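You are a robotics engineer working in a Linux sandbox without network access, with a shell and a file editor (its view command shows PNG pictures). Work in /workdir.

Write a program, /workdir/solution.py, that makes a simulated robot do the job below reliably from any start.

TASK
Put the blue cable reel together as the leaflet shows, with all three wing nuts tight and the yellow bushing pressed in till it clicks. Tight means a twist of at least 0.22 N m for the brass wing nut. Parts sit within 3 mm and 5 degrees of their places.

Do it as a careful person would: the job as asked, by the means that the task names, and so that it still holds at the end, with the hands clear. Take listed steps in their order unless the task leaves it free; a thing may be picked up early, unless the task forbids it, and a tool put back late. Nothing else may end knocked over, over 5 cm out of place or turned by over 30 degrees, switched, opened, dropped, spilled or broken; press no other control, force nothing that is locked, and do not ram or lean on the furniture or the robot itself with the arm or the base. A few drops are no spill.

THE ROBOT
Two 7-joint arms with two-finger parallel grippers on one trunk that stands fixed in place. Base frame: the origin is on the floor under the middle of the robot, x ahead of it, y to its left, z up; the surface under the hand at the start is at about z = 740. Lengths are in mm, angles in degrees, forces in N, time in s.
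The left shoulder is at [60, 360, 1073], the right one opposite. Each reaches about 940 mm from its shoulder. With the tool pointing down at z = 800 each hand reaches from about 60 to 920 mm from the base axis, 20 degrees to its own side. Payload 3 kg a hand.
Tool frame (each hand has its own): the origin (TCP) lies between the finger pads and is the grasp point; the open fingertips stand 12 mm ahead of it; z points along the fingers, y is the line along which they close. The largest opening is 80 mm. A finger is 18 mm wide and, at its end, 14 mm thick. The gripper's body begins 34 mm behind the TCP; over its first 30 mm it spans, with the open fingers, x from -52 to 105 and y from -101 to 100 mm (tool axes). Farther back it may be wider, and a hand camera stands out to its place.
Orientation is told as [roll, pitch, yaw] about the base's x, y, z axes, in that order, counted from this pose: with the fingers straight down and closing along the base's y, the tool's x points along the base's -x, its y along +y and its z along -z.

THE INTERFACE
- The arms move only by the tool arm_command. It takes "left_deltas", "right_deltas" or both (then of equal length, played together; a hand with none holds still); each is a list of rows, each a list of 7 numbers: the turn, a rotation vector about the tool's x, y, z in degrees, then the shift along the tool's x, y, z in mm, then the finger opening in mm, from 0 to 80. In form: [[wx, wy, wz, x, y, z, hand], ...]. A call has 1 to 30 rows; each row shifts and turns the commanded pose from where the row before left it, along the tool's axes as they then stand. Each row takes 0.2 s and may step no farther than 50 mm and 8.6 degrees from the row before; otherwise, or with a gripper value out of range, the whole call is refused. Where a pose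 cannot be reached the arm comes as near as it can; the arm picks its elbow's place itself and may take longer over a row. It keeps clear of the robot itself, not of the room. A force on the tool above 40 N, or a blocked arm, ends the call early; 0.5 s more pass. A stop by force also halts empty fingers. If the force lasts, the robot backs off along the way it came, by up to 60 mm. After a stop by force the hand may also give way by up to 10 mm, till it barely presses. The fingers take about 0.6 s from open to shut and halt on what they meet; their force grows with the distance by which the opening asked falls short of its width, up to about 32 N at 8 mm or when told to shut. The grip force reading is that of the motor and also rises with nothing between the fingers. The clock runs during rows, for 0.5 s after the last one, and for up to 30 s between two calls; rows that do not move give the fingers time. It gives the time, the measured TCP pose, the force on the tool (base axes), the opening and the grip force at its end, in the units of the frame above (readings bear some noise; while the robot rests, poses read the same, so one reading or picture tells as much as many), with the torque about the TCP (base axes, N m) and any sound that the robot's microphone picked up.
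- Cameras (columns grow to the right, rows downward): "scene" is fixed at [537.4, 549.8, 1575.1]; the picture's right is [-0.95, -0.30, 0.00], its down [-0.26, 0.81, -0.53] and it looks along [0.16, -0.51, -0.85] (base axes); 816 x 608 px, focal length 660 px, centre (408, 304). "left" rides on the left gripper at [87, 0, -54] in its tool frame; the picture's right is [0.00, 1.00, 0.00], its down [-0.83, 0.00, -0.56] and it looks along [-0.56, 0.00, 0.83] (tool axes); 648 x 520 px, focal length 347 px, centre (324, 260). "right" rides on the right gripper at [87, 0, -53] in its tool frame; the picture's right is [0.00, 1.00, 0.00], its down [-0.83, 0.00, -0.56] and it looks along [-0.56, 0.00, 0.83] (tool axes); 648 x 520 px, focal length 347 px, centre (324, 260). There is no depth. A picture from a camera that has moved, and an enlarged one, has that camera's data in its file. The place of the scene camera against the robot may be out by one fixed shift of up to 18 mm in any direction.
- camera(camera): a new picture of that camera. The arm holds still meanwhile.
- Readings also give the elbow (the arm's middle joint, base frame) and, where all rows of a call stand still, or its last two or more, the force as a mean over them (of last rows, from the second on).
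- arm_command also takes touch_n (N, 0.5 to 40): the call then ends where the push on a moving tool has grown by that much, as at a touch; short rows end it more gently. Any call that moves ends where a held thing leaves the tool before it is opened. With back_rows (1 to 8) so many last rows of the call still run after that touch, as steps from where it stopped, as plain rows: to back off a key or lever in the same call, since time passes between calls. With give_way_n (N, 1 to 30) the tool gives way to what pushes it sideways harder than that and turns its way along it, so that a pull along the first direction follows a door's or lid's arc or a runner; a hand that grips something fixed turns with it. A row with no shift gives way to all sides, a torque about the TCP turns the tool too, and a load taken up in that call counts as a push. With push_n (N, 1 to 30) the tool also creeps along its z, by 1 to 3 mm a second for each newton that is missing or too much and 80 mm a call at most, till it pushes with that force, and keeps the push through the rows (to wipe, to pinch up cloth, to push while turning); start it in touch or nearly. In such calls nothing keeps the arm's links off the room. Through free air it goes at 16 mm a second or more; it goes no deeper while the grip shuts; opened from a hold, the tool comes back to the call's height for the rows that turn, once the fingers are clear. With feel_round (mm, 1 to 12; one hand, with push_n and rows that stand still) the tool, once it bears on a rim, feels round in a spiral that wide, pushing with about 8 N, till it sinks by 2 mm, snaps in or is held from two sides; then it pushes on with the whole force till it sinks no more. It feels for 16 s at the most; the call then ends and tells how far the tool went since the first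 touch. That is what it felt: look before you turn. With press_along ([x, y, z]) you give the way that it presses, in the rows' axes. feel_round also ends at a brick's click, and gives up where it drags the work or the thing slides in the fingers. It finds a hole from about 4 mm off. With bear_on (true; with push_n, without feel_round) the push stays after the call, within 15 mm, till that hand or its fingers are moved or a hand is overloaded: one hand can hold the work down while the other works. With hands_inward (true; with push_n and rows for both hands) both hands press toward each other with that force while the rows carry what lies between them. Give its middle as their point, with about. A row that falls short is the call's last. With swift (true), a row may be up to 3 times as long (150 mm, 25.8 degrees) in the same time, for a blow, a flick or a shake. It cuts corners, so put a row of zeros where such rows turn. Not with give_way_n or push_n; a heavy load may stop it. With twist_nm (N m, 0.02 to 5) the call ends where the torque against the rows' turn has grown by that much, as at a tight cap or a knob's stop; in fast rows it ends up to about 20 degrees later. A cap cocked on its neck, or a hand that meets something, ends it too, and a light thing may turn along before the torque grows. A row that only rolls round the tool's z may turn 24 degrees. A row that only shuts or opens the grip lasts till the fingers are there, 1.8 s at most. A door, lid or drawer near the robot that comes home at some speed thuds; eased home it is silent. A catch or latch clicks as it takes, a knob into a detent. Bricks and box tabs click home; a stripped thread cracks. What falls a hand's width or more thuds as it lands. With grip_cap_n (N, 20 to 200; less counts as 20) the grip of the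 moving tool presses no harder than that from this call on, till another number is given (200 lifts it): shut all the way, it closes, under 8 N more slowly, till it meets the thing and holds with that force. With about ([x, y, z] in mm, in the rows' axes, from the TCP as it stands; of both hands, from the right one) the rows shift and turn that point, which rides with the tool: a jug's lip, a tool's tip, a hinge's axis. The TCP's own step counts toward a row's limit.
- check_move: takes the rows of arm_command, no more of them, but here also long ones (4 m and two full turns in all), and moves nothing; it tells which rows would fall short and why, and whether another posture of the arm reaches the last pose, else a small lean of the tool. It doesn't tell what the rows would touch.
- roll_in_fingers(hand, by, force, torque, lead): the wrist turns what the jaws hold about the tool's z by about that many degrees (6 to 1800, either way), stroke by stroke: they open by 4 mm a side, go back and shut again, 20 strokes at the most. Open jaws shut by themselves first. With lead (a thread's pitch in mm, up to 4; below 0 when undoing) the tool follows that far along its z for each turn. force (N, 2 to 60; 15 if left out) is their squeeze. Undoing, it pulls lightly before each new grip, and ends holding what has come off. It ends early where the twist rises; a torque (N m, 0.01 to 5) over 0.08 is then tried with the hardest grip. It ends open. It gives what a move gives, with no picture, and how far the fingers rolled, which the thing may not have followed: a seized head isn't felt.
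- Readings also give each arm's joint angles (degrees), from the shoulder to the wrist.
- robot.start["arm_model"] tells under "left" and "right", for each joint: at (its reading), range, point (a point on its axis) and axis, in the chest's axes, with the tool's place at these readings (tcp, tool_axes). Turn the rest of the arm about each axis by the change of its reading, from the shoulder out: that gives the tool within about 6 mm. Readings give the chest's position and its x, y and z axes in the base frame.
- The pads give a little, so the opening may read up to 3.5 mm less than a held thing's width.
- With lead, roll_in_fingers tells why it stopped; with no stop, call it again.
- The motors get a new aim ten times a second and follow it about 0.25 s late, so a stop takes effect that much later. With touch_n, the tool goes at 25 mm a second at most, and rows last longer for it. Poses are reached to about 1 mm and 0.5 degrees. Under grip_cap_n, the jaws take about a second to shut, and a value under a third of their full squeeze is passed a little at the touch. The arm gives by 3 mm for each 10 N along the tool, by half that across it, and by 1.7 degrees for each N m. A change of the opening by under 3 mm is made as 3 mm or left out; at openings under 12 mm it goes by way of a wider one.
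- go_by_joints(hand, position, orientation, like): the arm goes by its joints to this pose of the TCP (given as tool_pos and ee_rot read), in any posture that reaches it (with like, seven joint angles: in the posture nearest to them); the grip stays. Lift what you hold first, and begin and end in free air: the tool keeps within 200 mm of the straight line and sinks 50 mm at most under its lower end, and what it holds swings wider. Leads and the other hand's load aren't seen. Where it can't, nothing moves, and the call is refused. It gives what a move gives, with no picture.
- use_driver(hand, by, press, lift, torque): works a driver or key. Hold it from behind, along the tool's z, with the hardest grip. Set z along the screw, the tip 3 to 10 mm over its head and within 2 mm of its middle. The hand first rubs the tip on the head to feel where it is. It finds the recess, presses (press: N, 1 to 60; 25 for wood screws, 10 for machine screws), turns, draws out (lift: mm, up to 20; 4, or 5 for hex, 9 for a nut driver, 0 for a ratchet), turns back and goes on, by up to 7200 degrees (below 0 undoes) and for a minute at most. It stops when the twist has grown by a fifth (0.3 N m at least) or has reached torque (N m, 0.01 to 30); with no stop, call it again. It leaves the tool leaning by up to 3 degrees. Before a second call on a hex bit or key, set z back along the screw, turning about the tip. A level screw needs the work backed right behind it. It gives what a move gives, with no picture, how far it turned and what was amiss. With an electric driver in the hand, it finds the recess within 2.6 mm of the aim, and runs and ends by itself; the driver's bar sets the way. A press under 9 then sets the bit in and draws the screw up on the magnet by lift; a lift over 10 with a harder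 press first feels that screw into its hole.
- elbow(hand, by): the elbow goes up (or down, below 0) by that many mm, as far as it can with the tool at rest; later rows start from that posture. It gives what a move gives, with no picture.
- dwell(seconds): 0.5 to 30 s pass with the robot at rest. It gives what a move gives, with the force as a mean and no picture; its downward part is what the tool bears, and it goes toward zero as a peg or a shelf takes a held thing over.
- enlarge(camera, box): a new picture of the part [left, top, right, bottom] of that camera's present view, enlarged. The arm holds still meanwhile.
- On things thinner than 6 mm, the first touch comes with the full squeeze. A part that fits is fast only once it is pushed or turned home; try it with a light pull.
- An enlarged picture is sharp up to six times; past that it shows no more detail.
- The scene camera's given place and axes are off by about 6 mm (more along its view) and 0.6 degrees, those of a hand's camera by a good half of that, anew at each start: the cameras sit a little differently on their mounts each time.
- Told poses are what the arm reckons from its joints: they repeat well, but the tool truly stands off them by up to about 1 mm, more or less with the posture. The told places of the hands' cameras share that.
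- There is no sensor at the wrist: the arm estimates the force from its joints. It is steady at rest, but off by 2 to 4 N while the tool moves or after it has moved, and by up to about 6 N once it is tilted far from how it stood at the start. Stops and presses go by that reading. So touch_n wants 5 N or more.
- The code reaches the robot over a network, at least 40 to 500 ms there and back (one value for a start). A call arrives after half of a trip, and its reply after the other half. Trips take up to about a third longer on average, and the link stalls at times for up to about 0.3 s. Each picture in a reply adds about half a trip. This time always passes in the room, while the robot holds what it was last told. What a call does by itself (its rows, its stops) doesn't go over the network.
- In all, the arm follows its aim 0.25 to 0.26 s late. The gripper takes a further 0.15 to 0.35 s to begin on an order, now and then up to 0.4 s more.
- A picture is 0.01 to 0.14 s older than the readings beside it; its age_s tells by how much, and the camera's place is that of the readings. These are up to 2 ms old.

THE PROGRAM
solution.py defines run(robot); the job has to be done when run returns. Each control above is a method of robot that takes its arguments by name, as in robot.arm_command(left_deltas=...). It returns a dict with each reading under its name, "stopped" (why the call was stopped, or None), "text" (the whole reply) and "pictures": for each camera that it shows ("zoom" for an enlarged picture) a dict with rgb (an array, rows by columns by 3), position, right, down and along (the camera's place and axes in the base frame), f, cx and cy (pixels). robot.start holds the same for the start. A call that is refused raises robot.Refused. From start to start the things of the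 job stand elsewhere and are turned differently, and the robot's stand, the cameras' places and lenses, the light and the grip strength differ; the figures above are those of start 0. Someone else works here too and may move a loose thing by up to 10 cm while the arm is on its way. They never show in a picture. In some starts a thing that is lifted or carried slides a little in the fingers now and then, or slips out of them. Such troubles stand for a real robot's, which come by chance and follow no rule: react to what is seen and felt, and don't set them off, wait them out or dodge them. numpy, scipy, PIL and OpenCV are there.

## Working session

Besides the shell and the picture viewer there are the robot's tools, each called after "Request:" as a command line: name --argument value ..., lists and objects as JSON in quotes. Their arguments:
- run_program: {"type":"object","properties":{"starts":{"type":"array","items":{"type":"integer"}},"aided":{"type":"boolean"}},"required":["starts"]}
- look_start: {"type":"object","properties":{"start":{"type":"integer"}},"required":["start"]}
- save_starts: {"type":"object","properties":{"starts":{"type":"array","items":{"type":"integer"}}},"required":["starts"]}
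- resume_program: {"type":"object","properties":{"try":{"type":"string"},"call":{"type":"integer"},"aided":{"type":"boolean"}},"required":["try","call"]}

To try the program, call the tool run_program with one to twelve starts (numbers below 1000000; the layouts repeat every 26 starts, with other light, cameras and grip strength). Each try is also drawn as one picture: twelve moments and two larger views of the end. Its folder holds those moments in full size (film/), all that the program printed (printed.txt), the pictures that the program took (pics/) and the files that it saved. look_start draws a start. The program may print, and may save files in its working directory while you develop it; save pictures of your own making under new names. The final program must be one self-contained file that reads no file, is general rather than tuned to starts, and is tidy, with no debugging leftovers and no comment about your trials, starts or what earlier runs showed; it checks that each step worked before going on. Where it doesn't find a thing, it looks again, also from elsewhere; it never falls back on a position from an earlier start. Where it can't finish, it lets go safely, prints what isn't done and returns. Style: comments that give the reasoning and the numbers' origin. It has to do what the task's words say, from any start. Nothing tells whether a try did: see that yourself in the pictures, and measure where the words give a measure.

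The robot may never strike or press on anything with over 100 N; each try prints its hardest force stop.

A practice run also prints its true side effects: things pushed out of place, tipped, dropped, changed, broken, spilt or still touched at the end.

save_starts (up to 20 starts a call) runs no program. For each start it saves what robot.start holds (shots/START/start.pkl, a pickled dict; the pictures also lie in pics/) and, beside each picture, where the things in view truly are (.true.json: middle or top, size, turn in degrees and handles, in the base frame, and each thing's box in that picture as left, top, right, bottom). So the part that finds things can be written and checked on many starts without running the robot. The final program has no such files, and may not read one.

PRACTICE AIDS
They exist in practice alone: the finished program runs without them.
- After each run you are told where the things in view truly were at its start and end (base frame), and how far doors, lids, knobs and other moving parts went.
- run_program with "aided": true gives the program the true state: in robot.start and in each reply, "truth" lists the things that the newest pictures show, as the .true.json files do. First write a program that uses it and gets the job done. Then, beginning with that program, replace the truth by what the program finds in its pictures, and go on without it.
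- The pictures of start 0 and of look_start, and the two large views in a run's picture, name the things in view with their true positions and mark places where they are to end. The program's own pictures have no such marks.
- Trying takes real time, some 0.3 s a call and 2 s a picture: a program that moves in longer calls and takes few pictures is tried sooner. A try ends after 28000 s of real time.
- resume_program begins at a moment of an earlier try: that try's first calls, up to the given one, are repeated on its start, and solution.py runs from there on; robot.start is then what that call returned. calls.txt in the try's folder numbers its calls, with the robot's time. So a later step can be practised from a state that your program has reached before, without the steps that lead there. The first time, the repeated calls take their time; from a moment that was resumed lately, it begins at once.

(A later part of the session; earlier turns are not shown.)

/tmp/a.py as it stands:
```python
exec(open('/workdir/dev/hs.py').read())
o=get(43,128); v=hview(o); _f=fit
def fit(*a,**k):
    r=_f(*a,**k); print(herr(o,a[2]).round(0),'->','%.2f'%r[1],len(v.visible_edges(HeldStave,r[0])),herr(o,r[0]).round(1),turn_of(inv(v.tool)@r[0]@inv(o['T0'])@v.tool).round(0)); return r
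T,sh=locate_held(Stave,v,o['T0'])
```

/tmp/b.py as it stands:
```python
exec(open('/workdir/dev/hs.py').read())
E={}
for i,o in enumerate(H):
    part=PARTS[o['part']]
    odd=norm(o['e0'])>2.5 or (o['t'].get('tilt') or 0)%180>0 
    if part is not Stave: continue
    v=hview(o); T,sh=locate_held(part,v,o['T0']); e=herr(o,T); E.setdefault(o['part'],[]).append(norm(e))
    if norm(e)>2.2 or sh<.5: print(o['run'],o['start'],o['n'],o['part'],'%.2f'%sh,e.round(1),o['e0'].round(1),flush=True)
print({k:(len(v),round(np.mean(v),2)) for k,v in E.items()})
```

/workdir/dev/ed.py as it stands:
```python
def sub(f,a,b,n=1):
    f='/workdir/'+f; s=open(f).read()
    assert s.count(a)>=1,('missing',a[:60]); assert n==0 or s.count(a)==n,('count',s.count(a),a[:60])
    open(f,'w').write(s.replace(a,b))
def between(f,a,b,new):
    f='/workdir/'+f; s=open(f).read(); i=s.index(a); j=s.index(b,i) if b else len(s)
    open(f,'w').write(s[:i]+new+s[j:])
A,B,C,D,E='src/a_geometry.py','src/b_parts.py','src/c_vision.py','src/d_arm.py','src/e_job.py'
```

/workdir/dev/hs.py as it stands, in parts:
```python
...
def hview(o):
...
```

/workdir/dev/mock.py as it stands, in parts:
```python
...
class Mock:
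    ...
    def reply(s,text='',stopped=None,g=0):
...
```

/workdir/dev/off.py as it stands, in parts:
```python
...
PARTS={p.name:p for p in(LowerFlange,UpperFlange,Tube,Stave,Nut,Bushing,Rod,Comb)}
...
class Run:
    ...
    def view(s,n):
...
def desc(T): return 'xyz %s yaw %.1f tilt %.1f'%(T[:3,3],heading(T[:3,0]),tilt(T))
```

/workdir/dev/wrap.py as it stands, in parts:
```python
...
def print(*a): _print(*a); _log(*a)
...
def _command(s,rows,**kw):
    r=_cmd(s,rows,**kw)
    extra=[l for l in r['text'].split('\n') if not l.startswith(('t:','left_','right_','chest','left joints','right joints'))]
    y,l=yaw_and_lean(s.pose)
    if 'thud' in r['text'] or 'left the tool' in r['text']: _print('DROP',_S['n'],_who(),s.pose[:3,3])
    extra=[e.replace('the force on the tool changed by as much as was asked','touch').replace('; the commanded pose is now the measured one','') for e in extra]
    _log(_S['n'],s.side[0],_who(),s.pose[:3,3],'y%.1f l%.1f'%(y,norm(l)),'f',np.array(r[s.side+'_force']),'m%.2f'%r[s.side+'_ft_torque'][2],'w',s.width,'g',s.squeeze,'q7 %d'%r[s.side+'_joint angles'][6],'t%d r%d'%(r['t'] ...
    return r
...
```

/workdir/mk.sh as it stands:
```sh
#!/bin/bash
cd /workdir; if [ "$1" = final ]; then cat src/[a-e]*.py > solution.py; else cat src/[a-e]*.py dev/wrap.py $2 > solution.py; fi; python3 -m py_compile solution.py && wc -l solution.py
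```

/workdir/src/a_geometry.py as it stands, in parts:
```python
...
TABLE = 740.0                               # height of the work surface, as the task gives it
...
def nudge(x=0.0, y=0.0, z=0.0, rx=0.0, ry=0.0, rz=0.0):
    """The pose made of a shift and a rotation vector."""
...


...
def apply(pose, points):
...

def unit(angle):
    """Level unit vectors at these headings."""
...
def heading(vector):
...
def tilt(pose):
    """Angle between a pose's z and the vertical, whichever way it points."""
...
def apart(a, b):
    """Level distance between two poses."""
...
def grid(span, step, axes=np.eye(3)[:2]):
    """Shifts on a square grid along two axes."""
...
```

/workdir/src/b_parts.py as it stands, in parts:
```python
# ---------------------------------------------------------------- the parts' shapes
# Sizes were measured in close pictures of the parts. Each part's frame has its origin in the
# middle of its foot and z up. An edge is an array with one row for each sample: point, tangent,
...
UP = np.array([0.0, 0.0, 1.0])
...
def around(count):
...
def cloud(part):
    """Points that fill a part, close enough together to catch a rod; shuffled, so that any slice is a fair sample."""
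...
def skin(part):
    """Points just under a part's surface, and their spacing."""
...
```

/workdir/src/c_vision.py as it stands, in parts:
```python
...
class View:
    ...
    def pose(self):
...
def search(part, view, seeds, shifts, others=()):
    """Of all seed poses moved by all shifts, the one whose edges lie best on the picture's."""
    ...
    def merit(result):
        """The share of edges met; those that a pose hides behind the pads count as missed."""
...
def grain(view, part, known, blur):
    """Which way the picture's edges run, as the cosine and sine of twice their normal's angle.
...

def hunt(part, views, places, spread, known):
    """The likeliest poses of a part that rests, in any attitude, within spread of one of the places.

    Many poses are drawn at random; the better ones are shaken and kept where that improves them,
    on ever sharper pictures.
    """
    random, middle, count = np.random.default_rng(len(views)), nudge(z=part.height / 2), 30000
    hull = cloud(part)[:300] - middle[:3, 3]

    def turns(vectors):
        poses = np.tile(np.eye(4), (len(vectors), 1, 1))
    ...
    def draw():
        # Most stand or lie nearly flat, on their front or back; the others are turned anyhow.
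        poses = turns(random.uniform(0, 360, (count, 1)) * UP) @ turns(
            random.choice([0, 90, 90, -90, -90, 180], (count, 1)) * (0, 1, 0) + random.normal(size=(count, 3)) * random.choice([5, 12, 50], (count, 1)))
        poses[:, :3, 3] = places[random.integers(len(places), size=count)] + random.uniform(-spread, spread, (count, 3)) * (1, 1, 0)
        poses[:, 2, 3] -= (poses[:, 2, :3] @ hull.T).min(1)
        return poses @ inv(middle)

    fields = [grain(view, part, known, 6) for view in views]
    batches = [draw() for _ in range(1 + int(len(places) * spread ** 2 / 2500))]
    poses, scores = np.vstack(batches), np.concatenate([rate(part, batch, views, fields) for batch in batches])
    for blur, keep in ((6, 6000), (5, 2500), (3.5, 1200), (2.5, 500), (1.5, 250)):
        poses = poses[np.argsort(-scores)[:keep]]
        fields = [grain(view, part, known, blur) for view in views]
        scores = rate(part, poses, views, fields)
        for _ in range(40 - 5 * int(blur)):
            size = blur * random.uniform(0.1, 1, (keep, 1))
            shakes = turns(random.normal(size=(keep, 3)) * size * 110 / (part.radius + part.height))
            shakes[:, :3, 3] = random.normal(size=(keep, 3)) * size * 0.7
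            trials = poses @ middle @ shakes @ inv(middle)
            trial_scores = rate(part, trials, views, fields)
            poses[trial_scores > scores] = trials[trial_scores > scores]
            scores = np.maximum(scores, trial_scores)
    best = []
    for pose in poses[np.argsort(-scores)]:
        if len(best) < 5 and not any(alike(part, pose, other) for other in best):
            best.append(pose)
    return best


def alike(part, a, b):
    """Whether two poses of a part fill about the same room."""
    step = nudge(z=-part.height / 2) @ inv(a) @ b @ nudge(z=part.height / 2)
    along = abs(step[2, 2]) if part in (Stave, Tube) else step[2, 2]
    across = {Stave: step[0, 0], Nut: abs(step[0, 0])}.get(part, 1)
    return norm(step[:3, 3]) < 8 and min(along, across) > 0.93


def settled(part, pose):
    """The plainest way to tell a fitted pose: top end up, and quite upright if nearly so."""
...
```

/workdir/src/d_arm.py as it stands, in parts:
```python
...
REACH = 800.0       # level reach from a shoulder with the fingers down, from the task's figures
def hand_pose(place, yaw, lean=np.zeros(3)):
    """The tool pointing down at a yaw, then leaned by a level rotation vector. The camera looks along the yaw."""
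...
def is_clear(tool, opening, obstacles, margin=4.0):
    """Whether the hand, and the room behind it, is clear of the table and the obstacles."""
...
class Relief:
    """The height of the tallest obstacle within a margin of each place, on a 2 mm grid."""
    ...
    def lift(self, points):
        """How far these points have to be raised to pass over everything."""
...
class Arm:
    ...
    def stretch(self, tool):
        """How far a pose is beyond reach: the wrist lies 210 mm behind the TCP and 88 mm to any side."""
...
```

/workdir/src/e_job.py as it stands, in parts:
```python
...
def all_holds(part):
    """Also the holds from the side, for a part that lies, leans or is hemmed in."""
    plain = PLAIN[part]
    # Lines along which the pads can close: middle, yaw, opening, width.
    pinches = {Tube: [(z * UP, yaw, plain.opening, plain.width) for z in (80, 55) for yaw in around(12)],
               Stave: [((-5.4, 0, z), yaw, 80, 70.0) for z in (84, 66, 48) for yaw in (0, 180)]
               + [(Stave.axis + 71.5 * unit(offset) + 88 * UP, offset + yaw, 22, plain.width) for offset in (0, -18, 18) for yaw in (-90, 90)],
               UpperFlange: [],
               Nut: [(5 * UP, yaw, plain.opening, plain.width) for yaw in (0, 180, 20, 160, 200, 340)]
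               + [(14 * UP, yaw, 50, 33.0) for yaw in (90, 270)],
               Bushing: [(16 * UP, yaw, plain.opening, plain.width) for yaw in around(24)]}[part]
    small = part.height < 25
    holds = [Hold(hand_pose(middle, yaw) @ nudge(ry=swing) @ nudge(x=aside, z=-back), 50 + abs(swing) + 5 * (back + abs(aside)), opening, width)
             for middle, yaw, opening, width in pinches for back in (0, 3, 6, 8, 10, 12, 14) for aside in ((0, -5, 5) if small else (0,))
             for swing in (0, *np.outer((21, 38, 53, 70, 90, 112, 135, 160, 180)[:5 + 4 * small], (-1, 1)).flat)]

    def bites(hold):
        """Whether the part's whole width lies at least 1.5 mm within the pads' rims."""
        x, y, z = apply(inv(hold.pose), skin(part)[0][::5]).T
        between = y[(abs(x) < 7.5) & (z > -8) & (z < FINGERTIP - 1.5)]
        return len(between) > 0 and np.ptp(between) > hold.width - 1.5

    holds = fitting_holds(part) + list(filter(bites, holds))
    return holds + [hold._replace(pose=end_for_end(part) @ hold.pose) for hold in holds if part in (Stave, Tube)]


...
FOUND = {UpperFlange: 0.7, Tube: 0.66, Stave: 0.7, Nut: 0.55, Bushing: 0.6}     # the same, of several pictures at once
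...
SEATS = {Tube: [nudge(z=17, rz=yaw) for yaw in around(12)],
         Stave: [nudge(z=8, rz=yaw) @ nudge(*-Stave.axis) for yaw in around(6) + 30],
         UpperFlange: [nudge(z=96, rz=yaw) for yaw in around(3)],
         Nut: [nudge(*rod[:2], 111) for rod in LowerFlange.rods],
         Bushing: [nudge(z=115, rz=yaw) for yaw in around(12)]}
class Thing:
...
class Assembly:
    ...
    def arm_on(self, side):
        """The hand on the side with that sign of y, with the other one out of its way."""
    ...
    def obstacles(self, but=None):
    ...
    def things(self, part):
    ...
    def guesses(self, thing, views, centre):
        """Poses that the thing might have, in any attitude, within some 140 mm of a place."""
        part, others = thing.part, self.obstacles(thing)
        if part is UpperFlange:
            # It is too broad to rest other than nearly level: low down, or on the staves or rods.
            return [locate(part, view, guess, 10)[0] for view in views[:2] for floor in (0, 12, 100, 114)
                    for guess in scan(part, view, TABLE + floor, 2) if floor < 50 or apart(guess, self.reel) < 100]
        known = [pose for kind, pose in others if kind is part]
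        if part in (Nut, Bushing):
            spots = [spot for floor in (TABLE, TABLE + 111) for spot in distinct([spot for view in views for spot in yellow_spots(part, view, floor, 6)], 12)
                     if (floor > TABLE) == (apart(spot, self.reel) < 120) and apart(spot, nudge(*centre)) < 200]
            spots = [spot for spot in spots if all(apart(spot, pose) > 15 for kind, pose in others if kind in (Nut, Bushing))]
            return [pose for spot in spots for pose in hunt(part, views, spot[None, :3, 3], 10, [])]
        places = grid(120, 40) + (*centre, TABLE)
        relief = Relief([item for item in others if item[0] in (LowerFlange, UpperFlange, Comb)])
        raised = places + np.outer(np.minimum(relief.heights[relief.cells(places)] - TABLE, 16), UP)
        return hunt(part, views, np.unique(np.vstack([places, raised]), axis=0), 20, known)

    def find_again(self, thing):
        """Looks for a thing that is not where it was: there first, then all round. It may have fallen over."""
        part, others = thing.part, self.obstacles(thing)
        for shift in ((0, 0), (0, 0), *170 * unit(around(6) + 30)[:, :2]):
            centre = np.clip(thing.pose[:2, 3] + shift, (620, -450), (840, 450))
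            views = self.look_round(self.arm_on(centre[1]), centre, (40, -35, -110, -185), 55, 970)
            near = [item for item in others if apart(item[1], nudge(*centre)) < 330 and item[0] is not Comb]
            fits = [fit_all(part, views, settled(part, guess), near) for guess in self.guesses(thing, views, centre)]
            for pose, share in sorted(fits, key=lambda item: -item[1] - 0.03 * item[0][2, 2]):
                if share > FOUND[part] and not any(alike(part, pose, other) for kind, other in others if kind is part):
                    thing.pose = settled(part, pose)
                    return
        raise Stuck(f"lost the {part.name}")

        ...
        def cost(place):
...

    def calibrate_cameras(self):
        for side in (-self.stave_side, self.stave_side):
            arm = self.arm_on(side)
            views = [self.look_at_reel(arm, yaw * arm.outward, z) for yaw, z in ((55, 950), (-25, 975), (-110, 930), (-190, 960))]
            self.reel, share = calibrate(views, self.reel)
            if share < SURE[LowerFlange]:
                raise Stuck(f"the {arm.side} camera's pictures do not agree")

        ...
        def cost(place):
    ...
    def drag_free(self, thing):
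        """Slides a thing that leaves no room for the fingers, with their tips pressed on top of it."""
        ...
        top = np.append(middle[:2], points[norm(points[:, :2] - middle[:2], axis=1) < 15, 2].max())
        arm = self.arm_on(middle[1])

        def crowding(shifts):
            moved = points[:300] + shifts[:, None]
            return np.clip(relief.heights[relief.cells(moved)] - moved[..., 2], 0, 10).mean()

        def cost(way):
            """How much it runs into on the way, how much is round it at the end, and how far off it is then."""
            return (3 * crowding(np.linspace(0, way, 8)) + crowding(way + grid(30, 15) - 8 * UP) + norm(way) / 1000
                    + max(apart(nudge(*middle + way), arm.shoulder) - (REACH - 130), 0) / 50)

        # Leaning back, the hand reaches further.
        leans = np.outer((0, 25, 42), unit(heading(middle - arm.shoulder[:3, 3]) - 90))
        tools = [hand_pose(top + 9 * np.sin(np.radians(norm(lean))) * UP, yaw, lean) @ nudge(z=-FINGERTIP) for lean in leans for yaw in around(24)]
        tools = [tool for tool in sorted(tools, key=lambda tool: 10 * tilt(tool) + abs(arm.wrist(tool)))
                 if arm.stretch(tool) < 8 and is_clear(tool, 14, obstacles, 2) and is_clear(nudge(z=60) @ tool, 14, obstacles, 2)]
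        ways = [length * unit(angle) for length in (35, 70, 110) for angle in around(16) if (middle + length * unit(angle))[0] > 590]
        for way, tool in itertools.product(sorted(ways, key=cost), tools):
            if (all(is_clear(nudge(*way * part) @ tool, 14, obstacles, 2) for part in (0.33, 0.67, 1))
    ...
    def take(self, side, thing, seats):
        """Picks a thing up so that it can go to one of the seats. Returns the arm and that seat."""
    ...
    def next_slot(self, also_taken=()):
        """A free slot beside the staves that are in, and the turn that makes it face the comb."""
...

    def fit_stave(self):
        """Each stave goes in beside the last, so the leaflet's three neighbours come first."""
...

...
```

```bash
cd /workdir; python3 - <<'P'
exec(open('dev/ed.py').read())
between(C,"    # A stave that slides along its curve","    def merit(",'''    # What the pads hide depends on the depth. A stave that slides along its curve also turns about the fingers.
    for depth, turn in itertools.product((0, 9), (0, -3, 3, -7, 7) if part is HeldStave else (0,)):
        seeds = [tool @ nudge(z=depth, ry=swing, rz=turn) @ inv(tool) @ pose for swing in range(-16, 17, 2)]
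        rough = search(part, view, seeds, grid(9, 1, tool[:3, [0, 2]].T * [[1], [0.6]]))
        # A shift along the line of sight shows least, so the fit is started from several places on it.
        starts += [nudge(*shift * sight) @ rough for shift in (0, -3, 3, -6, 6)]

''')
P
python3 /tmp/a.py | sort -t'>' -k2 -r | head -5; sed -i 's/if part is not Stave: continue/pass/' /tmp/b.py; time python3 /tmp/b.py
```

```text
[ 6. -5. -0.] -> 0.72 111 [ 5.3 -3.1 -0.1] [ 0. 11. -5.]
[ 4. -3.  1.] -> 0.67 105 [ 5.4 -3.1 -0.2] [ 0. 11. -5.]
[ 2. -3. -3.] -> 0.65 113 [ 0.8 -1.1 -1. ] [ 0. 15. -9.]
[ 2. -2.  3.] -> 0.65 104 [ 5.6 -3.2 -0.2] [-0. 11. -6.]
[ 9. -6. -2.] -> 0.62 123 [ 8.5 -4.8 -2.3] [-0. 10. -5.]
38 2 317 wing nut 0.21 [ 0.4 -0.3  0.7] [ 0.2 -0.3  0.5]
41 0 444 bushing 0.93 [ 0.9  2.1 -0.2] [-0.2  0.2  0.8]
41 3 301 wing nut 0.46 [1.1 0.6 0.4] [1.1 0.7 0.4]
41 3 448 bushing 0.78 [-0.6 -1.5  1.6] [-0.6 -1.5  1.6]
42 4 324 wing nut 0.24 [-0.  -0.3  0.9] [-0.1 -0.4  0.7]
43 10 128 stave 0.72 [ 5.3 -3.1 -0.1] [ 3.1 -2.4  8.2]
43 6 327 wing nut 0.30 [ 1.1 -0.2  0.5] [ 1.2 -0.2  0.7]
44 11 232 wing nut 0.29 [-0.7  0.2 -0.1] [-0.6  0.3  0. ]
44 12 394 wing nut 0.76 [-5.5 -1.7 -4.3] [-0.7 -0.1 -0.3]
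45 31 205 stave 0.95 [ 2.8  0.  -1.5] [ 2.9 -0.2  0.5]
45 31 693 wing nut 0.18 [-0.3  0.2  0.6] [-0.3  0.3  0.5]
45 38 316 wing nut 0.24 [ 0.7 -0.9 -0.3] [ 0.8 -1.1 -0.1]
{'wing nut': (60, np.float64(1.09)), 'axle tube': (20, np.float64(0.84)), 'stave': (147, np.float64(0.83)), 'upper flange': (26, np.float64(0.83)), 'bushing': (32, np.float64(1.27))}
real	7m55.714s
user	6m51.450s
sys	0m1.534s
```

```bash
cd /workdir; python3 - <<'P'
exec(open('dev/ed.py').read())
between(C,"    # What the pads hide depends on the depth.","    def merit(",'''    # A stave that slides along its curve also turns about the fingers, and its end may go behind the pads.
    for (depth, most), turn in itertools.product(((0, 16), (8, 4)), (0, -3, 3, -7, 7)) if part is HeldStave else [((0, 16), 0)]:
        seeds = [tool @ nudge(z=depth, ry=swing, rz=turn) @ inv(tool) @ pose for swing in range(-most, most + 1, 2)]
        rough = search(part, view, seeds, grid(10 - depth // 2, 1, tool[:3, [0, 2]].T))
        # A shift along the line of sight shows least, so the fit is started from several places on it.
        starts += [nudge(*shift * sight) @ rough for shift in (0, -3, 3, -6, 6)]

''')
P
python3 /tmp/a.py | sort -t'>' -k2 -r | head -5; sed -i 's/^    pass$/    if part is not Stave or (not odd and i%4): continue/' /tmp/b.py; time python3 /tmp/b.py
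```

```text
[-0. -0.  0.] -> 0.90 99 [ 0.6 -0.5 -1.5] [ 0.  1. -4.]
[-1.  0.  1.] -> 0.82 107 [ 0.1 -0.1 -0.2] [ 0.  1. -3.]
[ 2. -2. -1.] -> 0.81 111 [ 0.  -0.3 -0.2] [ 0.  1. -3.]
[ 5. -4. -0.] -> 0.72 108 [ 5.4 -3.1 -0.2] [ 0. 11. -5.]
[ 7. -5. -2.] -> 0.68 105 [ 5.4 -3.1 -0.3] [ 0. 11. -5.]
45 31 211 stave 0.92 [ 1.7 -0.4 -1.6] [ 2.4 -0.4 -2.1]
{'stave': (66, np.float64(0.79))}
real	2m32.059s
user	2m8.314s
sys	0m0.513s
```

```bash
cd /workdir; cat dev/mock.py; head -50 dev/t13.py; cat dev/state.py; cat dev/res.sh
```

```text
# kinematic stand-in for the robot: catches plain errors and shows the planned routes
import sys,glob,json,time,pickle
exec(''.join(open(f).read() for f in sorted(glob.glob('/workdir/src/[a-e]*.py'))))
np.set_printoptions(precision=0,suppress=True,linewidth=200)
N={'lower reel flange':LowerFlange,'upper reel flange':UpperFlange,'axle tube':Tube,'barrel stave':Stave,'brass wing nut':Nut,'axle bushing':Bushing}
class Mock:
    def __init__(s,n):
        s.T={'left':hand_pose((602,280,992),0),'right':hand_pose((623,-187,1018),0)}; s.w={'left':80,'right':80}; s.start=s.reply(); s.t=0; s.turn=0
        s.truth=json.load(open('/workdir/shots/%d/pics/000_scene.true.json'%n))['things']
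    def reply(s,text='',stopped=None,g=0):
        r=dict(text=text,stopped=stopped)
        for k,T in s.T.items():
            r[k+'_tool_pos']=T[:3,3]; r[k+'_ee_rot']=Rotation.from_matrix((T@DOWN)[:3,:3]).as_euler('xyz',degrees=True); r[k+'_grip_width']=s.w[k]; r[k+'_grasp_force']=g; r[k+'_force']=[0,0,0]
        return r
    def arm_command(s,**kw):
        side='left' if 'left_deltas' in kw else 'right'; rows=kw[side+'_deltas']; f=sys._getframe(); names=[]; loc={}
        while f: names.append(f.f_code.co_name); loc={**f.f_locals,**loc}; f=f.f_back
        for r in rows:
            assert norm(r[3:6])<=50 and (norm(r[:3])<=8.6 or norm(r[:2])<.1 and norm(r[:3])<=24 and norm(r[3:6])<1),(r,names)
            s.T[side]=s.T[side]@nudge(*r[3:6],*r[:3]); s.t+=.2
        s.t+=.8; w=rows[-1][6]; arm=loc['arm'] if 'arm' in loc else None
        if w==0 and 'hold_reel' not in names and 'screw_down' not in names: w=loc['hold'].width if 'grip' in names else arm.hold.width if arm.thing else 6
        s.w[side]=w; stop=None;g=0
        if 'lower' in names and loc['goal'][2,3]<loc['tool'][2,3]: s.T[side][2,3]+=4+(6 if 'start_nut' in names else 0); stop='touch'
        if 'hold_reel' in names and 'touch_n' in kw: stop='touch'
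        if 'screw_down' in names and 'stroke' in loc: g=max(0,(loc['stroke']-12)*180+loc['turned']-100)/7; stop='twist' if 'twist_nm' in kw else stop
        return s.reply('snap',stop,g)
    def check_move(s,**kw): return dict(text='')
class V:
    def __init__(s,arm): s.tool=arm.pose
Arm.look=lambda s:V(s)
def locate(part,view,guess,*a): return guess,1
def fit(part,view,guess,*a,**k): return guess,1
def search(part,view,seeds,*a): return seeds[0]
def calibrate(v,p): return p,1
def tp(part,t):
    T=upright(t['centre'],t['foot_top_z'][0],t['yaw']+(90 if part is Stave else 0))
    return T@nudge(x=3.9) if part is Stave else T
Assembly.detect=staticmethod(lambda part,views,count:[tp(part,t) for t in R.truth if N.get(t['name']) is part])
Assembly.find_again=lambda s,t:None
_c=Arm.carry
def carry(s,goal,obs):
    go=s.go; t=time.time()
    def g(*ps,**k): print('  carry',s.side,s.thing.part.name,'%.1fs'%(time.time()-t),s.thing.pose[:3,3],*[(p@s.held)[:3,3] for p in ps[1::2]],'yaw %d>%d lean %d>%d'%(yaw_and_lean(s.aim)[0],yaw_and_lean(ps[-1])[0],tilt(s.aim),tilt(ps[-1]))); return go(*ps,**k)
    s.go=g; _c(s,goal,obs); del s.go
Arm.carry=carry
if __name__=='__main__':
  for n in sys.argv[1:]:
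    R=Mock(int(n)); t=time.time(); print('start',n); run(R); print('sim %d real %d'%(R.t,time.time()-t))
exec(open('/workdir/dev/off.py').read())
data=[]
for n,st in ((44,'8'),(44,'12'),(44,'9'),(44,'11'),(43,'6'),(43,'10')):
    R=Run(n,start=st); seen=set()
    for f in R.fits:
        if f['part']=='lower flange' and f['views'][0] not in seen and 'see_reel' in f['who'] and f['views'][0]>40:
            seen.add(f['views'][0]); v=R.view(f['views'][0])
            data.append((v,f['T'],[(PARTS[p],q) for p,q in f['others']],f['who'],f['share']))
print(len(data))
def mk(r,z):
    class P(LowerFlange):
        @classmethod
        def edges(cls,eye): 
            a=arc(r,z,facing(eye,120,72)[1],BLUE); return np.vstack([a,LowerFlange.edges(eye)[len(a):]])
    return P
for r,z in ((120,8.2),(119.5,8.2),(120.5,8.2),(119.5,9),(120,7.4)):
    P=mk(r,z); out={}
    for v,T,others,who,sh in data:
        T2,s=fit(P,v,at_height(T,740),(5,5,.3,.03,.03,10),others)
        out.setdefault('close' if 'bring' in who else 'far',[]).append(s)
    print(r,z,{k:np.round([min(a),np.percentile(a,10),np.mean(a)],2).tolist() for k,a in out.items()})
import pickle,sys,glob,numpy as np
S=pickle.load(open(glob.glob('/workdir/runs/%s*/log.pkl'%sys.argv[1])[0],'rb'))['states']
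def L(o):
    if isinstance(o,np.ndarray): return np.round(o,6).tolist()
    if isinstance(o,dict): return {k:L(v) for k,v in o.items()}
    if isinstance(o,(list,tuple)): return [L(v) for v in o]
    return o
print('STATE=',repr(L(S[int(sys.argv[2])])))
#!/bin/bash
# res.sh RUN CALL [extra python]: builds a solution that goes on from a saved state
cd /workdir; (python3 dev/state.py $1 $2; echo "$3"; cat <<'E2'
def experiment(robot):
    job=_resume(robot,STATE)
    if STATE['name'].startswith('astray'): job.busy=job.loose[int(STATE['name'].split()[1])]; job.recover()
    globals()['Assembly']=lambda r: job
    _run(robot)
E2
) > /tmp/x.py; ./mk.sh dev /tmp/x.py
```

```bash
cd /workdir; cat > dev/plan.py <<'P'
# offline test of the recovery planner: ideal execution, check_move always fine
exec(open('/workdir/dev/mock.py').read().split("class V:")[0])
P={p.name:p for p in(LowerFlange,UpperFlange,Tube,Stave,Nut,Bushing,Comb)}
class R0:
    def __init__(s):
        s.T={'left':hand_pose((480,400,1000),0),'right':hand_pose((480,-400,1000),0)}; s.w={'left':80,'right':80}; s.start=Mock.reply(s); s.start['pictures']={k:dict(position=[0,0,0]) for k in s.T}
        for k in s.T: s.start[k+'_ft_torque']=[0,0,0]
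def load(run,name,k):
    S=pickle.load(open(glob.glob('/workdir/runs/%s*/log.pkl'%run)[0],'rb'))['states']; st=[v for v in S.values() if v['name']==name][k]
    job=Assembly(R0()); job.reel=st['reel']; job.fitted=[(P[p],q) for p,q in st['fitted']]; job.loose=[Thing(P[p],q) for p,q in st['loose']]; job.stave_side=1; return job
Arm.reaches=lambda s,*g:True
Arm.travel=Arm.rise=Arm.park=lambda s,*a,**k:None
Arm.move=lambda s,*a,**k:{}
rng=np.random.default_rng(int(sys.argv[3]) if len(sys.argv)>3 else 0); story=[]
def rest(T,part):
    return nudge(z=TABLE-apply(T,skin(part)[0])[:,2].min())@T
def grip(s,arm,thing,hold): arm.thing=thing; arm.hold=hold; story.append('g%d/%d'%(hold.width,tilt(thing.pose@hold.pose)))
def set_down(s,arm,pose):
    t=arm.thing; arm.thing=None
    if t.part is Stave and pose[2,0]<-.9: pose=pose@nudge(rz=rng.choice([-7,7]))
    t.pose=settled(t.part,rest(pose,t.part)); story.append('>%s(%d,%d)'%('up' if t.pose[2,2]>.9 else 'lie',*t.pose[:2,3]))
Assembly.grip=grip; Assembly.set_down=set_down; Assembly.find_again=lambda s,t:None
_d=Assembly.drag_free
def drag(s,t): _d(s,t); story.append('drag(%d,%d)'%tuple(apply(t.pose,UP*t.part.height/2)[:2]))
Assembly.drag_free=drag
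part=P[sys.argv[1]]
for i in range(int(sys.argv[2])):
    run=rng.choice(['044_start8','044_start9','044_start11','044_start12','043_start6','043_start10','042_start4','042_start5','041_start0','041_start3'])
    job=load(run,'fit_stave',rng.integers(0,5)) if part is Stave else load(run,'calibrate_cameras',0)
    t=job.things(part)[0]; rel=Relief(job.obstacles(t),2)
    while 1:
        kind=rng.choice(['back','back','front']) if part is Stave else 'lie'
        c=job.reel[:3,3]+rng.uniform(130,300)*unit(rng.uniform(20,150))
        T=rest(nudge(*c[:2],0)@nudge(rz=rng.uniform(0,360))@nudge(ry=90 if kind=='back' else -90)@nudge(z=-47,rz=rng.choice([-7,7]) if kind=='back' else 0),part)
        if c[0]>570 and rel.lift(apply(T,cloud(part)))<.5: break
    t.pose=T; story.clear(); t0=time.time()
    try: job.take(1,t,[job.next_slot()[0]] if part is Stave else SEATS[Tube]); r='ok'
    except Stuck as e: r='STUCK'
    print(r,run[4:],kind,c[:2],'h%d'%heading(T[:3,2]),*story,'%.0fs'%(time.time()-t0),flush=True)
P
timeout 550 python3 dev/plan.py stave 24
```

```text
STUCK start0 back [963.  94.] h-51 2s
STUCK start10 back [625. 209.] h140 g70/7 >lie(707,441) g70/7 >lie(752,441) g70/7 >lie(722,441) g70/7 >lie(767,441) g70/7 >lie(737,441) g70/7 >lie(707,441) 12s
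STUCK start12 back [898. 214.] h-135 drag(796,171) g70/7 >lie(582,266) g70/7 >lie(582,266) g70/7 >lie(582,266) g70/7 >lie(582,266) g70/7 >lie(582,266) 11s
ok start12 front [602. 173.] h-96 g70/20 >up(606,375) g7/0 1s
STUCK start5 back [870. 112.] h-133 drag(768,154) g70/7 >lie(624,473) g70/7 >lie(609,488) g70/7 >lie(609,488) g70/7 >lie(609,488) g70/7 >lie(609,488) 11s
STUCK start9 back [623. 181.] h-103 g70/7 >lie(582,326) g70/7 >lie(582,326) g70/7 >lie(582,326) g70/7 >lie(582,326) g70/7 >lie(582,326) g70/7 >lie(582,326) 12s
ok start3 front [930. 191.] h170 g70/20 >up(636,465) g7/0 1s
STUCK start12 back [852. 163.] h-71 g70/7 >lie(582,266) g70/7 >lie(582,266) g70/7 >lie(582,266) g70/7 >lie(582,266) g70/7 >lie(582,266) g70/7 >lie(582,266) 11s
STUCK start4 back [938.  83.] h-87 2s
ok start9 front [755. 183.] h167 drag(684,182) g70/20 >up(606,285) g7/0 4s
ok start9 front [943. 173.] h131 drag(877,146) g70/20 >lie(582,326) g70/20 >up(606,285) g7/0 5s
STUCK start5 back [844. 133.] h-43 g70/7 >lie(624,473) g70/7 >lie(609,488) g70/7 >lie(609,488) g70/7 >lie(609,488) g70/7 >lie(609,488) g70/7 >lie(609,488) 11s
ok start10 front [611. 207.] h-119 g70/20 >up(651,465) g7/0 1s
STUCK start4 back [916.  67.] h-81 drag(867,116) drag(765,158) g70/7 >lie(564,473) g70/7 >lie(564,488) g70/7 >lie(564,488) g70/7 >lie(564,488) 12s
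STUCK start3 back [919. 138.] h142 drag(883,138) drag(773,138) drag(671,180) drag(601,180) g70/7 >lie(629,183) g70/7 >lie(629,183) 13s
STUCK start6 back [856. 145.] h171 g70/7 >lie(752,441) g70/7 >lie(677,441) g70/7 >lie(647,441) g70/7 >lie(647,441) g70/7 >lie(647,441) g70/7 >lie(647,441) 11s
ok start9 front [895. 137.] h81 drag(825,137) g70/20 >up(636,450) g7/0 3s
STUCK start6 back [936. 181.] h-109 2s
ok start12 front [726. 164.] h-171 drag(615,163) g70/20 >up(606,465) g7/0 5s
ok start4 front [632. 156.] h144 g70/20 >up(606,390) g7/0 1s
STUCK start9 back [608. 137.] h-149 g70/7 >lie(582,326) g70/7 >lie(582,326) g70/7 >lie(582,326) g70/7 >lie(582,326) g70/7 >lie(582,326) g70/7 >lie(582,326) 12s
STUCK start8 back [830. 170.] h-90 drag(798,156) g70/7 >lie(629,198) g70/7 >lie(629,198) g70/7 >lie(629,198) g70/7 >lie(629,198) g70/7 >lie(629,198) 13s
STUCK start11 back [894.  92.] h69 drag(844,141) drag(809,141) drag(844,141) drag(809,141) drag(844,141) drag(809,141) 14s
ok start12 front [853. 143.] h157 g70/20 >up(606,465) g7/0 1s
```

```bash
cd /workdir; python3 - <<'P'
exec(open('dev/ed.py').read())
sub(E,"""    # Lines along which the pads can close: middle, yaw, opening, width.
""","""    # Lines along which the pads can close: middle, yaw, opening, width. A stave on its back rocks by 7 degrees.
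""")
sub(E,"for z in (84, 66, 48) for yaw in (0, 180)]","for z in (84, 66, 48) for yaw in (0, 7, -7, 180, 187, 173)]")
P
timeout 580 python3 dev/plan.py stave 24
```

```text
STUCK start0 back [963.  94.] h-51 3s
ok start10 back [625. 209.] h140 g70/20 >up(606,405) g7/0 1s
ok start9 front [686. 183.] h-58 g70/20 >up(651,375) g7/0 1s
ok start5 back [679. 171.] h30 g70/7 >lie(612,281) g70/37 >up(636,255) g7/0 5s
ok start0 front [592. 123.] h-158 g70/20 >up(621,465) g7/0 1s
ok start4 back [590. 159.] h83 g70/20 >up(606,390) g7/0 1s
ok start5 back [870. 112.] h-133 drag(768,154) g70/7 >lie(624,473) g70/20 >up(651,465) g7/0 7s
STUCK start6 front [900. 142.] h78 drag(867,129) drag(832,129) drag(865,115) drag(840,140) drag(853,108) drag(840,140) 18s
STUCK start5 back [951. 137.] h123 3s
ok start6 front [574. 284.] h-119 g70/20 >up(696,465) g7/0 1s
ok start4 back [916.  67.] h-81 drag(867,116) drag(765,158) g70/7 >lie(564,473) g70/37 >up(681,465) g7/0 10s
ok start3 back [608. 197.] h63 g70/20 >up(636,315) g7/0 1s
ok start12 back [933. 132.] h142 g70/37 >up(606,465) g7/0 1s
ok start0 back [875. 140.] h-117 drag(840,139) drag(807,152) g70/7 >lie(579,488) g70/20 >up(621,315) g7/0 10s
STUCK start9 back [949. 144.] h-104 3s
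ok start12 front [614. 155.] h-98 g70/20 >up(606,375) g7/0 1s
ok start5 back [710. 207.] h40 g70/7 >lie(659,198) g70/37 >up(666,450) g7/0 5s
STUCK start9 back [927. 169.] h-106 3s
ok start11 back [902. 127.] h140 g70/37 >up(756,465) g7/0 1s
ok start3 front [570. 184.] h11 g70/20 >up(636,465) g7/0 1s
ok start11 back [850. 133.] h141 drag(814,133) g70/7 >lie(722,441) g70/37 >up(606,465) g7/0 7s
ok start5 back [895. 143.] h-98 drag(785,142) g70/20 >up(666,450) g7/0 4s
ok start11 front [919.  89.] h76 drag(919,123) drag(854,150) drag(822,137) g70/0 >lie(722,441) g70/20 >up(606,465) g7/0 13s
ok start11 back [648. 256.] h-98 g70/20 >up(681,465) g7/0 1s
```

```bash
cd /workdir; python3 - <<'P'
exec(open('dev/ed.py').read())
between(E,"        def cost(way):\n            \"\"\"How much it runs into","        # Leaning back, the hand reaches further.",'''        def cost(way):
            """How much it runs into on the way, and at the end: how much is round it, how far off it is, whether it can be gripped."""
            free = any(arm.stretch(tool := nudge(*way) @ thing.pose @ hold.pose) < 0
                       and all(is_clear(nudge(z=z) @ tool, hold.opening, obstacles, 6) for z in (0, 40)) for hold in holds)
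            return (3 * crowding(np.linspace(0, way, 12)) + crowding(way + grid(30, 15) - 8 * UP) + norm(way) / 1000
                    + max(apart(nudge(*middle + way), arm.shoulder) - (REACH - 130), 0) / 100 + (not free))

''')
sub(E,'''        arm = self.arm_on(middle[1])

        def crowding''','''        arm = self.arm_on(middle[1])
        holds = [hold for hold in all_holds(thing.part) if tilt(tool := thing.pose @ hold.pose) < 25 and is_clear(tool, hold.opening, ())]
        holds = holds[::len(holds) // 25 + 1]

        def crowding''')
sub(E,'''        ways = [length * unit(angle) for length in (35, 70, 110) for angle in around(16) if (middle + length * unit(angle))[0] > 590]
''','''        # The thing has to stay well within the table.
        ways = [way for length in (35, 70, 110, 160) for way in length * unit(around(16))
                if (middle + way)[0] > 590 and abs(middle + way)[1] < 480]
''')
P
timeout 580 python3 dev/plan.py stave 30 1
```

```text
ok start6 back [944. 170.] h-169 drag(879,142) g70/20 >up(786,465) g7/0 5s
ok start6 front [598. 254.] h120 g70/20 >up(696,465) g7/0 1s
ok start3 back [914.  96.] h-117 drag(881,109) drag(817,136) drag(669,197) g70/7 >lie(582,266) g70/20 >up(636,465) g7/0 15s
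STUCK start3 front [943. 134.] h117 3s
ok start11 back [893.  76.] h94 drag(893,111) drag(828,138) g70/20 >up(756,465) g7/0 8s
ok start6 back [590. 210.] h-170 g70/37 >up(771,465) g7/0 1s
ok start3 front [575. 196.] h46 g70/20 >up(636,465) g7/0 1s
ok start6 back [588. 199.] h-142 g70/37 >up(771,465) g7/0 2s
ok start11 back [661. 160.] h-154 drag(627,173) g70/37 >up(651,255) g7/0 8s
ok start9 back [873. 101.] h-144 g70/20 >up(651,375) g7/0 1s
ok start8 back [854. 114.] h-93 drag(829,138) g70/20 >up(681,465) g7/0 5s
STUCK start10 back [886.  57.] h29 3s
STUCK start9 back [949. 127.] h33 3s
ok start10 front [855.  95.] h-40 g70/20 >lie(767,441) g70/20 >up(621,435) g7/0 3s
ok start5 front [904. 142.] h-139 drag(868,141) g70/20 >up(666,450) g7/0 4s
ok start3 back [932. 129.] h59 drag(896,129) drag(826,129) g70/7 >lie(629,183) g70/20 >up(636,315) g7/0 10s
STUCK start11 back [988. 109.] h131 3s
ok start8 back [574. 206.] h96 g70/20 >up(606,240) g7/0 1s
ok start11 front [915. 158.] h110 drag(850,132) g70/20 >up(681,465) g7/0 4s
ok start12 front [882. 169.] h-92 drag(722,168) g70/0 >lie(582,266) g70/20 >up(606,465) g7/0 7s
ok start9 back [845. 123.] h174 drag(868,97) drag(819,147) drag(671,208) g70/20 >up(606,285) g7/0 14s
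ok start12 back [911.  90.] h-60 drag(884,154) drag(814,154) g70/7 >lie(582,266) g70/20 >up(606,375) g7/0 10s
ok start9 back [629. 275.] h57 g70/20 >up(651,375) g7/0 1s
ok start12 back [591.  85.] h-111 drag(591,154) g70/20 >up(606,375) g7/0 8s
ok start0 back [638. 285.] h100 drag(638,215) g70/20 >up(651,240) g7/0 6s
ok start9 front [709. 184.] h-35 g70/0 >lie(594,473) g70/20 >up(606,465) g7/0 3s
STUCK start11 front [957. 130.] h65 3s
ok start6 back [928. 149.] h59 drag(878,100) drag(829,149) g70/7 >lie(737,441) g70/20 >up(636,465) g7/0 10s
ok start12 back [581. 136.] h74 g70/20 >up(606,375) g7/0 1s
ok start10 back [926. 114.] h112 drag(856,114) g70/7 >lie(767,441) g70/20 >up(621,435) g7/0 6s
```

```bash
cd /workdir; timeout 400 python3 dev/plan.py "axle tube" 16 1
```

```text
ok start6 lie [634. 165.] h-79 g31/20 >up(600,240) g31/0 2s
ok start10 lie [599. 114.] h3 g31/37 >up(600,210) g31/0 1s
ok start4 lie [904. 152.] h115 drag(745,151) g31/20 >lie(622,200) g31/20 >up(600,360) g31/0 8s
ok start10 lie [577. 187.] h-111 g31/37 >up(600,210) g31/0 1s
ok start10 lie [849.  62.] h127 g31/20 >lie(600,255) g31/37 >up(600,210) g31/0 5s
ok start0 lie [883.  65.] h52 drag(855,128) g31/20 >lie(622,200) g31/37 >up(615,450) g31/0 8s
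ok start11 lie [580. 200.] h166 g31/37 >up(675,465) g31/0 1s
ok start5 lie [735. 159.] h142 drag(671,185) g31/37 >up(645,240) g31/0 11s
ok start5 lie [927.  96.] h62 drag(861,120) drag(713,182) g31/20 >lie(699,382) g31/20 >up(630,345) g31/0 14s
ok start6 lie [612. 141.] h-157 g31/37 >up(600,240) g31/0 2s
ok start5 lie [773. 152.] h-65 g31/0 >lie(665,487) g31/20 >up(660,465) g31/0 5s
ok start0 lie [899. 171.] h-37 drag(832,145) drag(672,145) g31/20 >up(645,240) g31/0 14s
ok start10 lie [571. 173.] h-56 g31/37 >up(600,210) g31/0 1s
ok start8 lie [859. 178.] h178 drag(810,128) g31/0 >lie(622,200) g31/20 >up(600,330) g31/0 13s
ok start8 lie [854. 105.] h-87 drag(829,131) g31/20 >lie(622,200) g31/20 >up(600,330) g31/0 9s
ok start11 lie [624. 247.] h-133 g31/0 >lie(635,472) g31/20 >up(645,300) g31/0 7s
```

```bash
cd /workdir; python3 - <<'P'
exec(open('dev/ed.py').read())
sub(C,'''def hunt(part, views, places, spread, known):
    """The likeliest poses of a part that rests, in any attitude, within spread of one of the places.
''','''def hunt(part, views, places, spread, known, last):
    """The likeliest poses of a part that rests within spread of one of the places, or about as it last did.
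''')
sub(C,'''    fields = [grain(view, part, known, 6) for view in views]
    batches = [draw() for _ in range(1 + int(len(places) * spread ** 2 / 2500))]
''','''    def shaken(poses, size):
        shakes = turns(random.normal(size=(len(poses), 3)) * size * 110 / (part.radius + part.height))
        shakes[:, :3, 3] = random.normal(size=(len(poses), 3)) * size * 0.7
        return poses @ middle @ shakes @ inv(middle)

    fields = [grain(view, part, known, 6) for view in views]
    batches = [draw() for _ in range(1 + int(len(places) * spread ** 2 / 2500))] + [shaken(np.array([last] * 5000), 8)]
''')
sub(C,'''            size = blur * random.uniform(0.1, 1, (keep, 1))
            shakes = turns(random.normal(size=(keep, 3)) * size * 110 / (part.radius + part.height))
            shakes[:, :3, 3] = random.normal(size=(keep, 3)) * size * 0.7
            trials = poses @ middle @ shakes @ inv(middle)
''','''            trials = shaken(poses, blur * random.uniform(0.1, 1, (keep, 1)))
''')
sub(C,'''def alike(part, a, b):
    """Whether two poses of a part fill about the same room."""''','''def alike(part, a, b, slack=8):
    """Whether two poses of a part fill about the same room."""''')
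sub(C,"return norm(step[:3, 3]) < 8 and min","return norm(step[:3, 3]) < slack and min")
sub(E,"hunt(part, views, spot[None, :3, 3], 10, [])]","hunt(part, views, spot[None, :3, 3], 10, [], spot)]")
sub(E,"axis=0), 20, known)","axis=0), 20, known, thing.pose)")
sub(E,'''                if share > FOUND[part] and not any(alike(part, pose, other) for kind, other in others if kind is part):
''','''                # Others of its kind may have been pushed a little, as with the comb.
                if share > FOUND[part] and not any(alike(part, pose, other, 15) for kind, other in others if kind is part):
''')
P
cat > /tmp/a.py <<'P'
exec(open('/workdir/dev/off.py').read())
R=Run(45,start=31)
for call,ns in ((226,(229,231,233,235)),(286,(289,291,293,295))):
    st=R.log['states'][call]; job=Assembly.__new__(Assembly)
    job.reel=st['reel']; job.fitted=[(PARTS[p],q) for p,q in st['fitted']]; job.loose=[Thing(PARTS[p],q) for p,q in st['loose']]
    t=job.loose[int(st['name'].split()[1])]; views=[R.view(n) for n in ns]
    job.look_round=lambda *a:views; job.arm_on=lambda s:None
    _f=fit_all
    def fit_all(*a):
        r=_f(*a); print('  %.2f'%r[1],desc(r[0])); return r
    t0=time.time(); job.find_again(t); print(call,desc(t.pose),time.time()-t0); fit_all=_f
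P
timeout 300 python3 /tmp/a.py
```

```text
  0.93 xyz [848.34 360.01 748.46] yaw -34.4 tilt 9.0
226 xyz [848.34 360.01 748.46] yaw -34.4 tilt 9.0 9.557753324508667
  0.65 xyz [848.16 359.99 746.17] yaw -35.0 tilt 8.7
  0.89 xyz [847.95 359.87 748.59] yaw -34.8 tilt 9.2
  0.47 xyz [838.74 372.83 752.05] yaw 139.9 tilt 14.0
  0.47 xyz [850.37 371.72 737.99] yaw 172.5 tilt 80.3
  0.44 xyz [839.08 369.61 745.39] yaw 151.5 tilt 15.8
286 xyz [847.95 359.87 748.59] yaw -34.8 tilt 9.2 9.809654951095581
```

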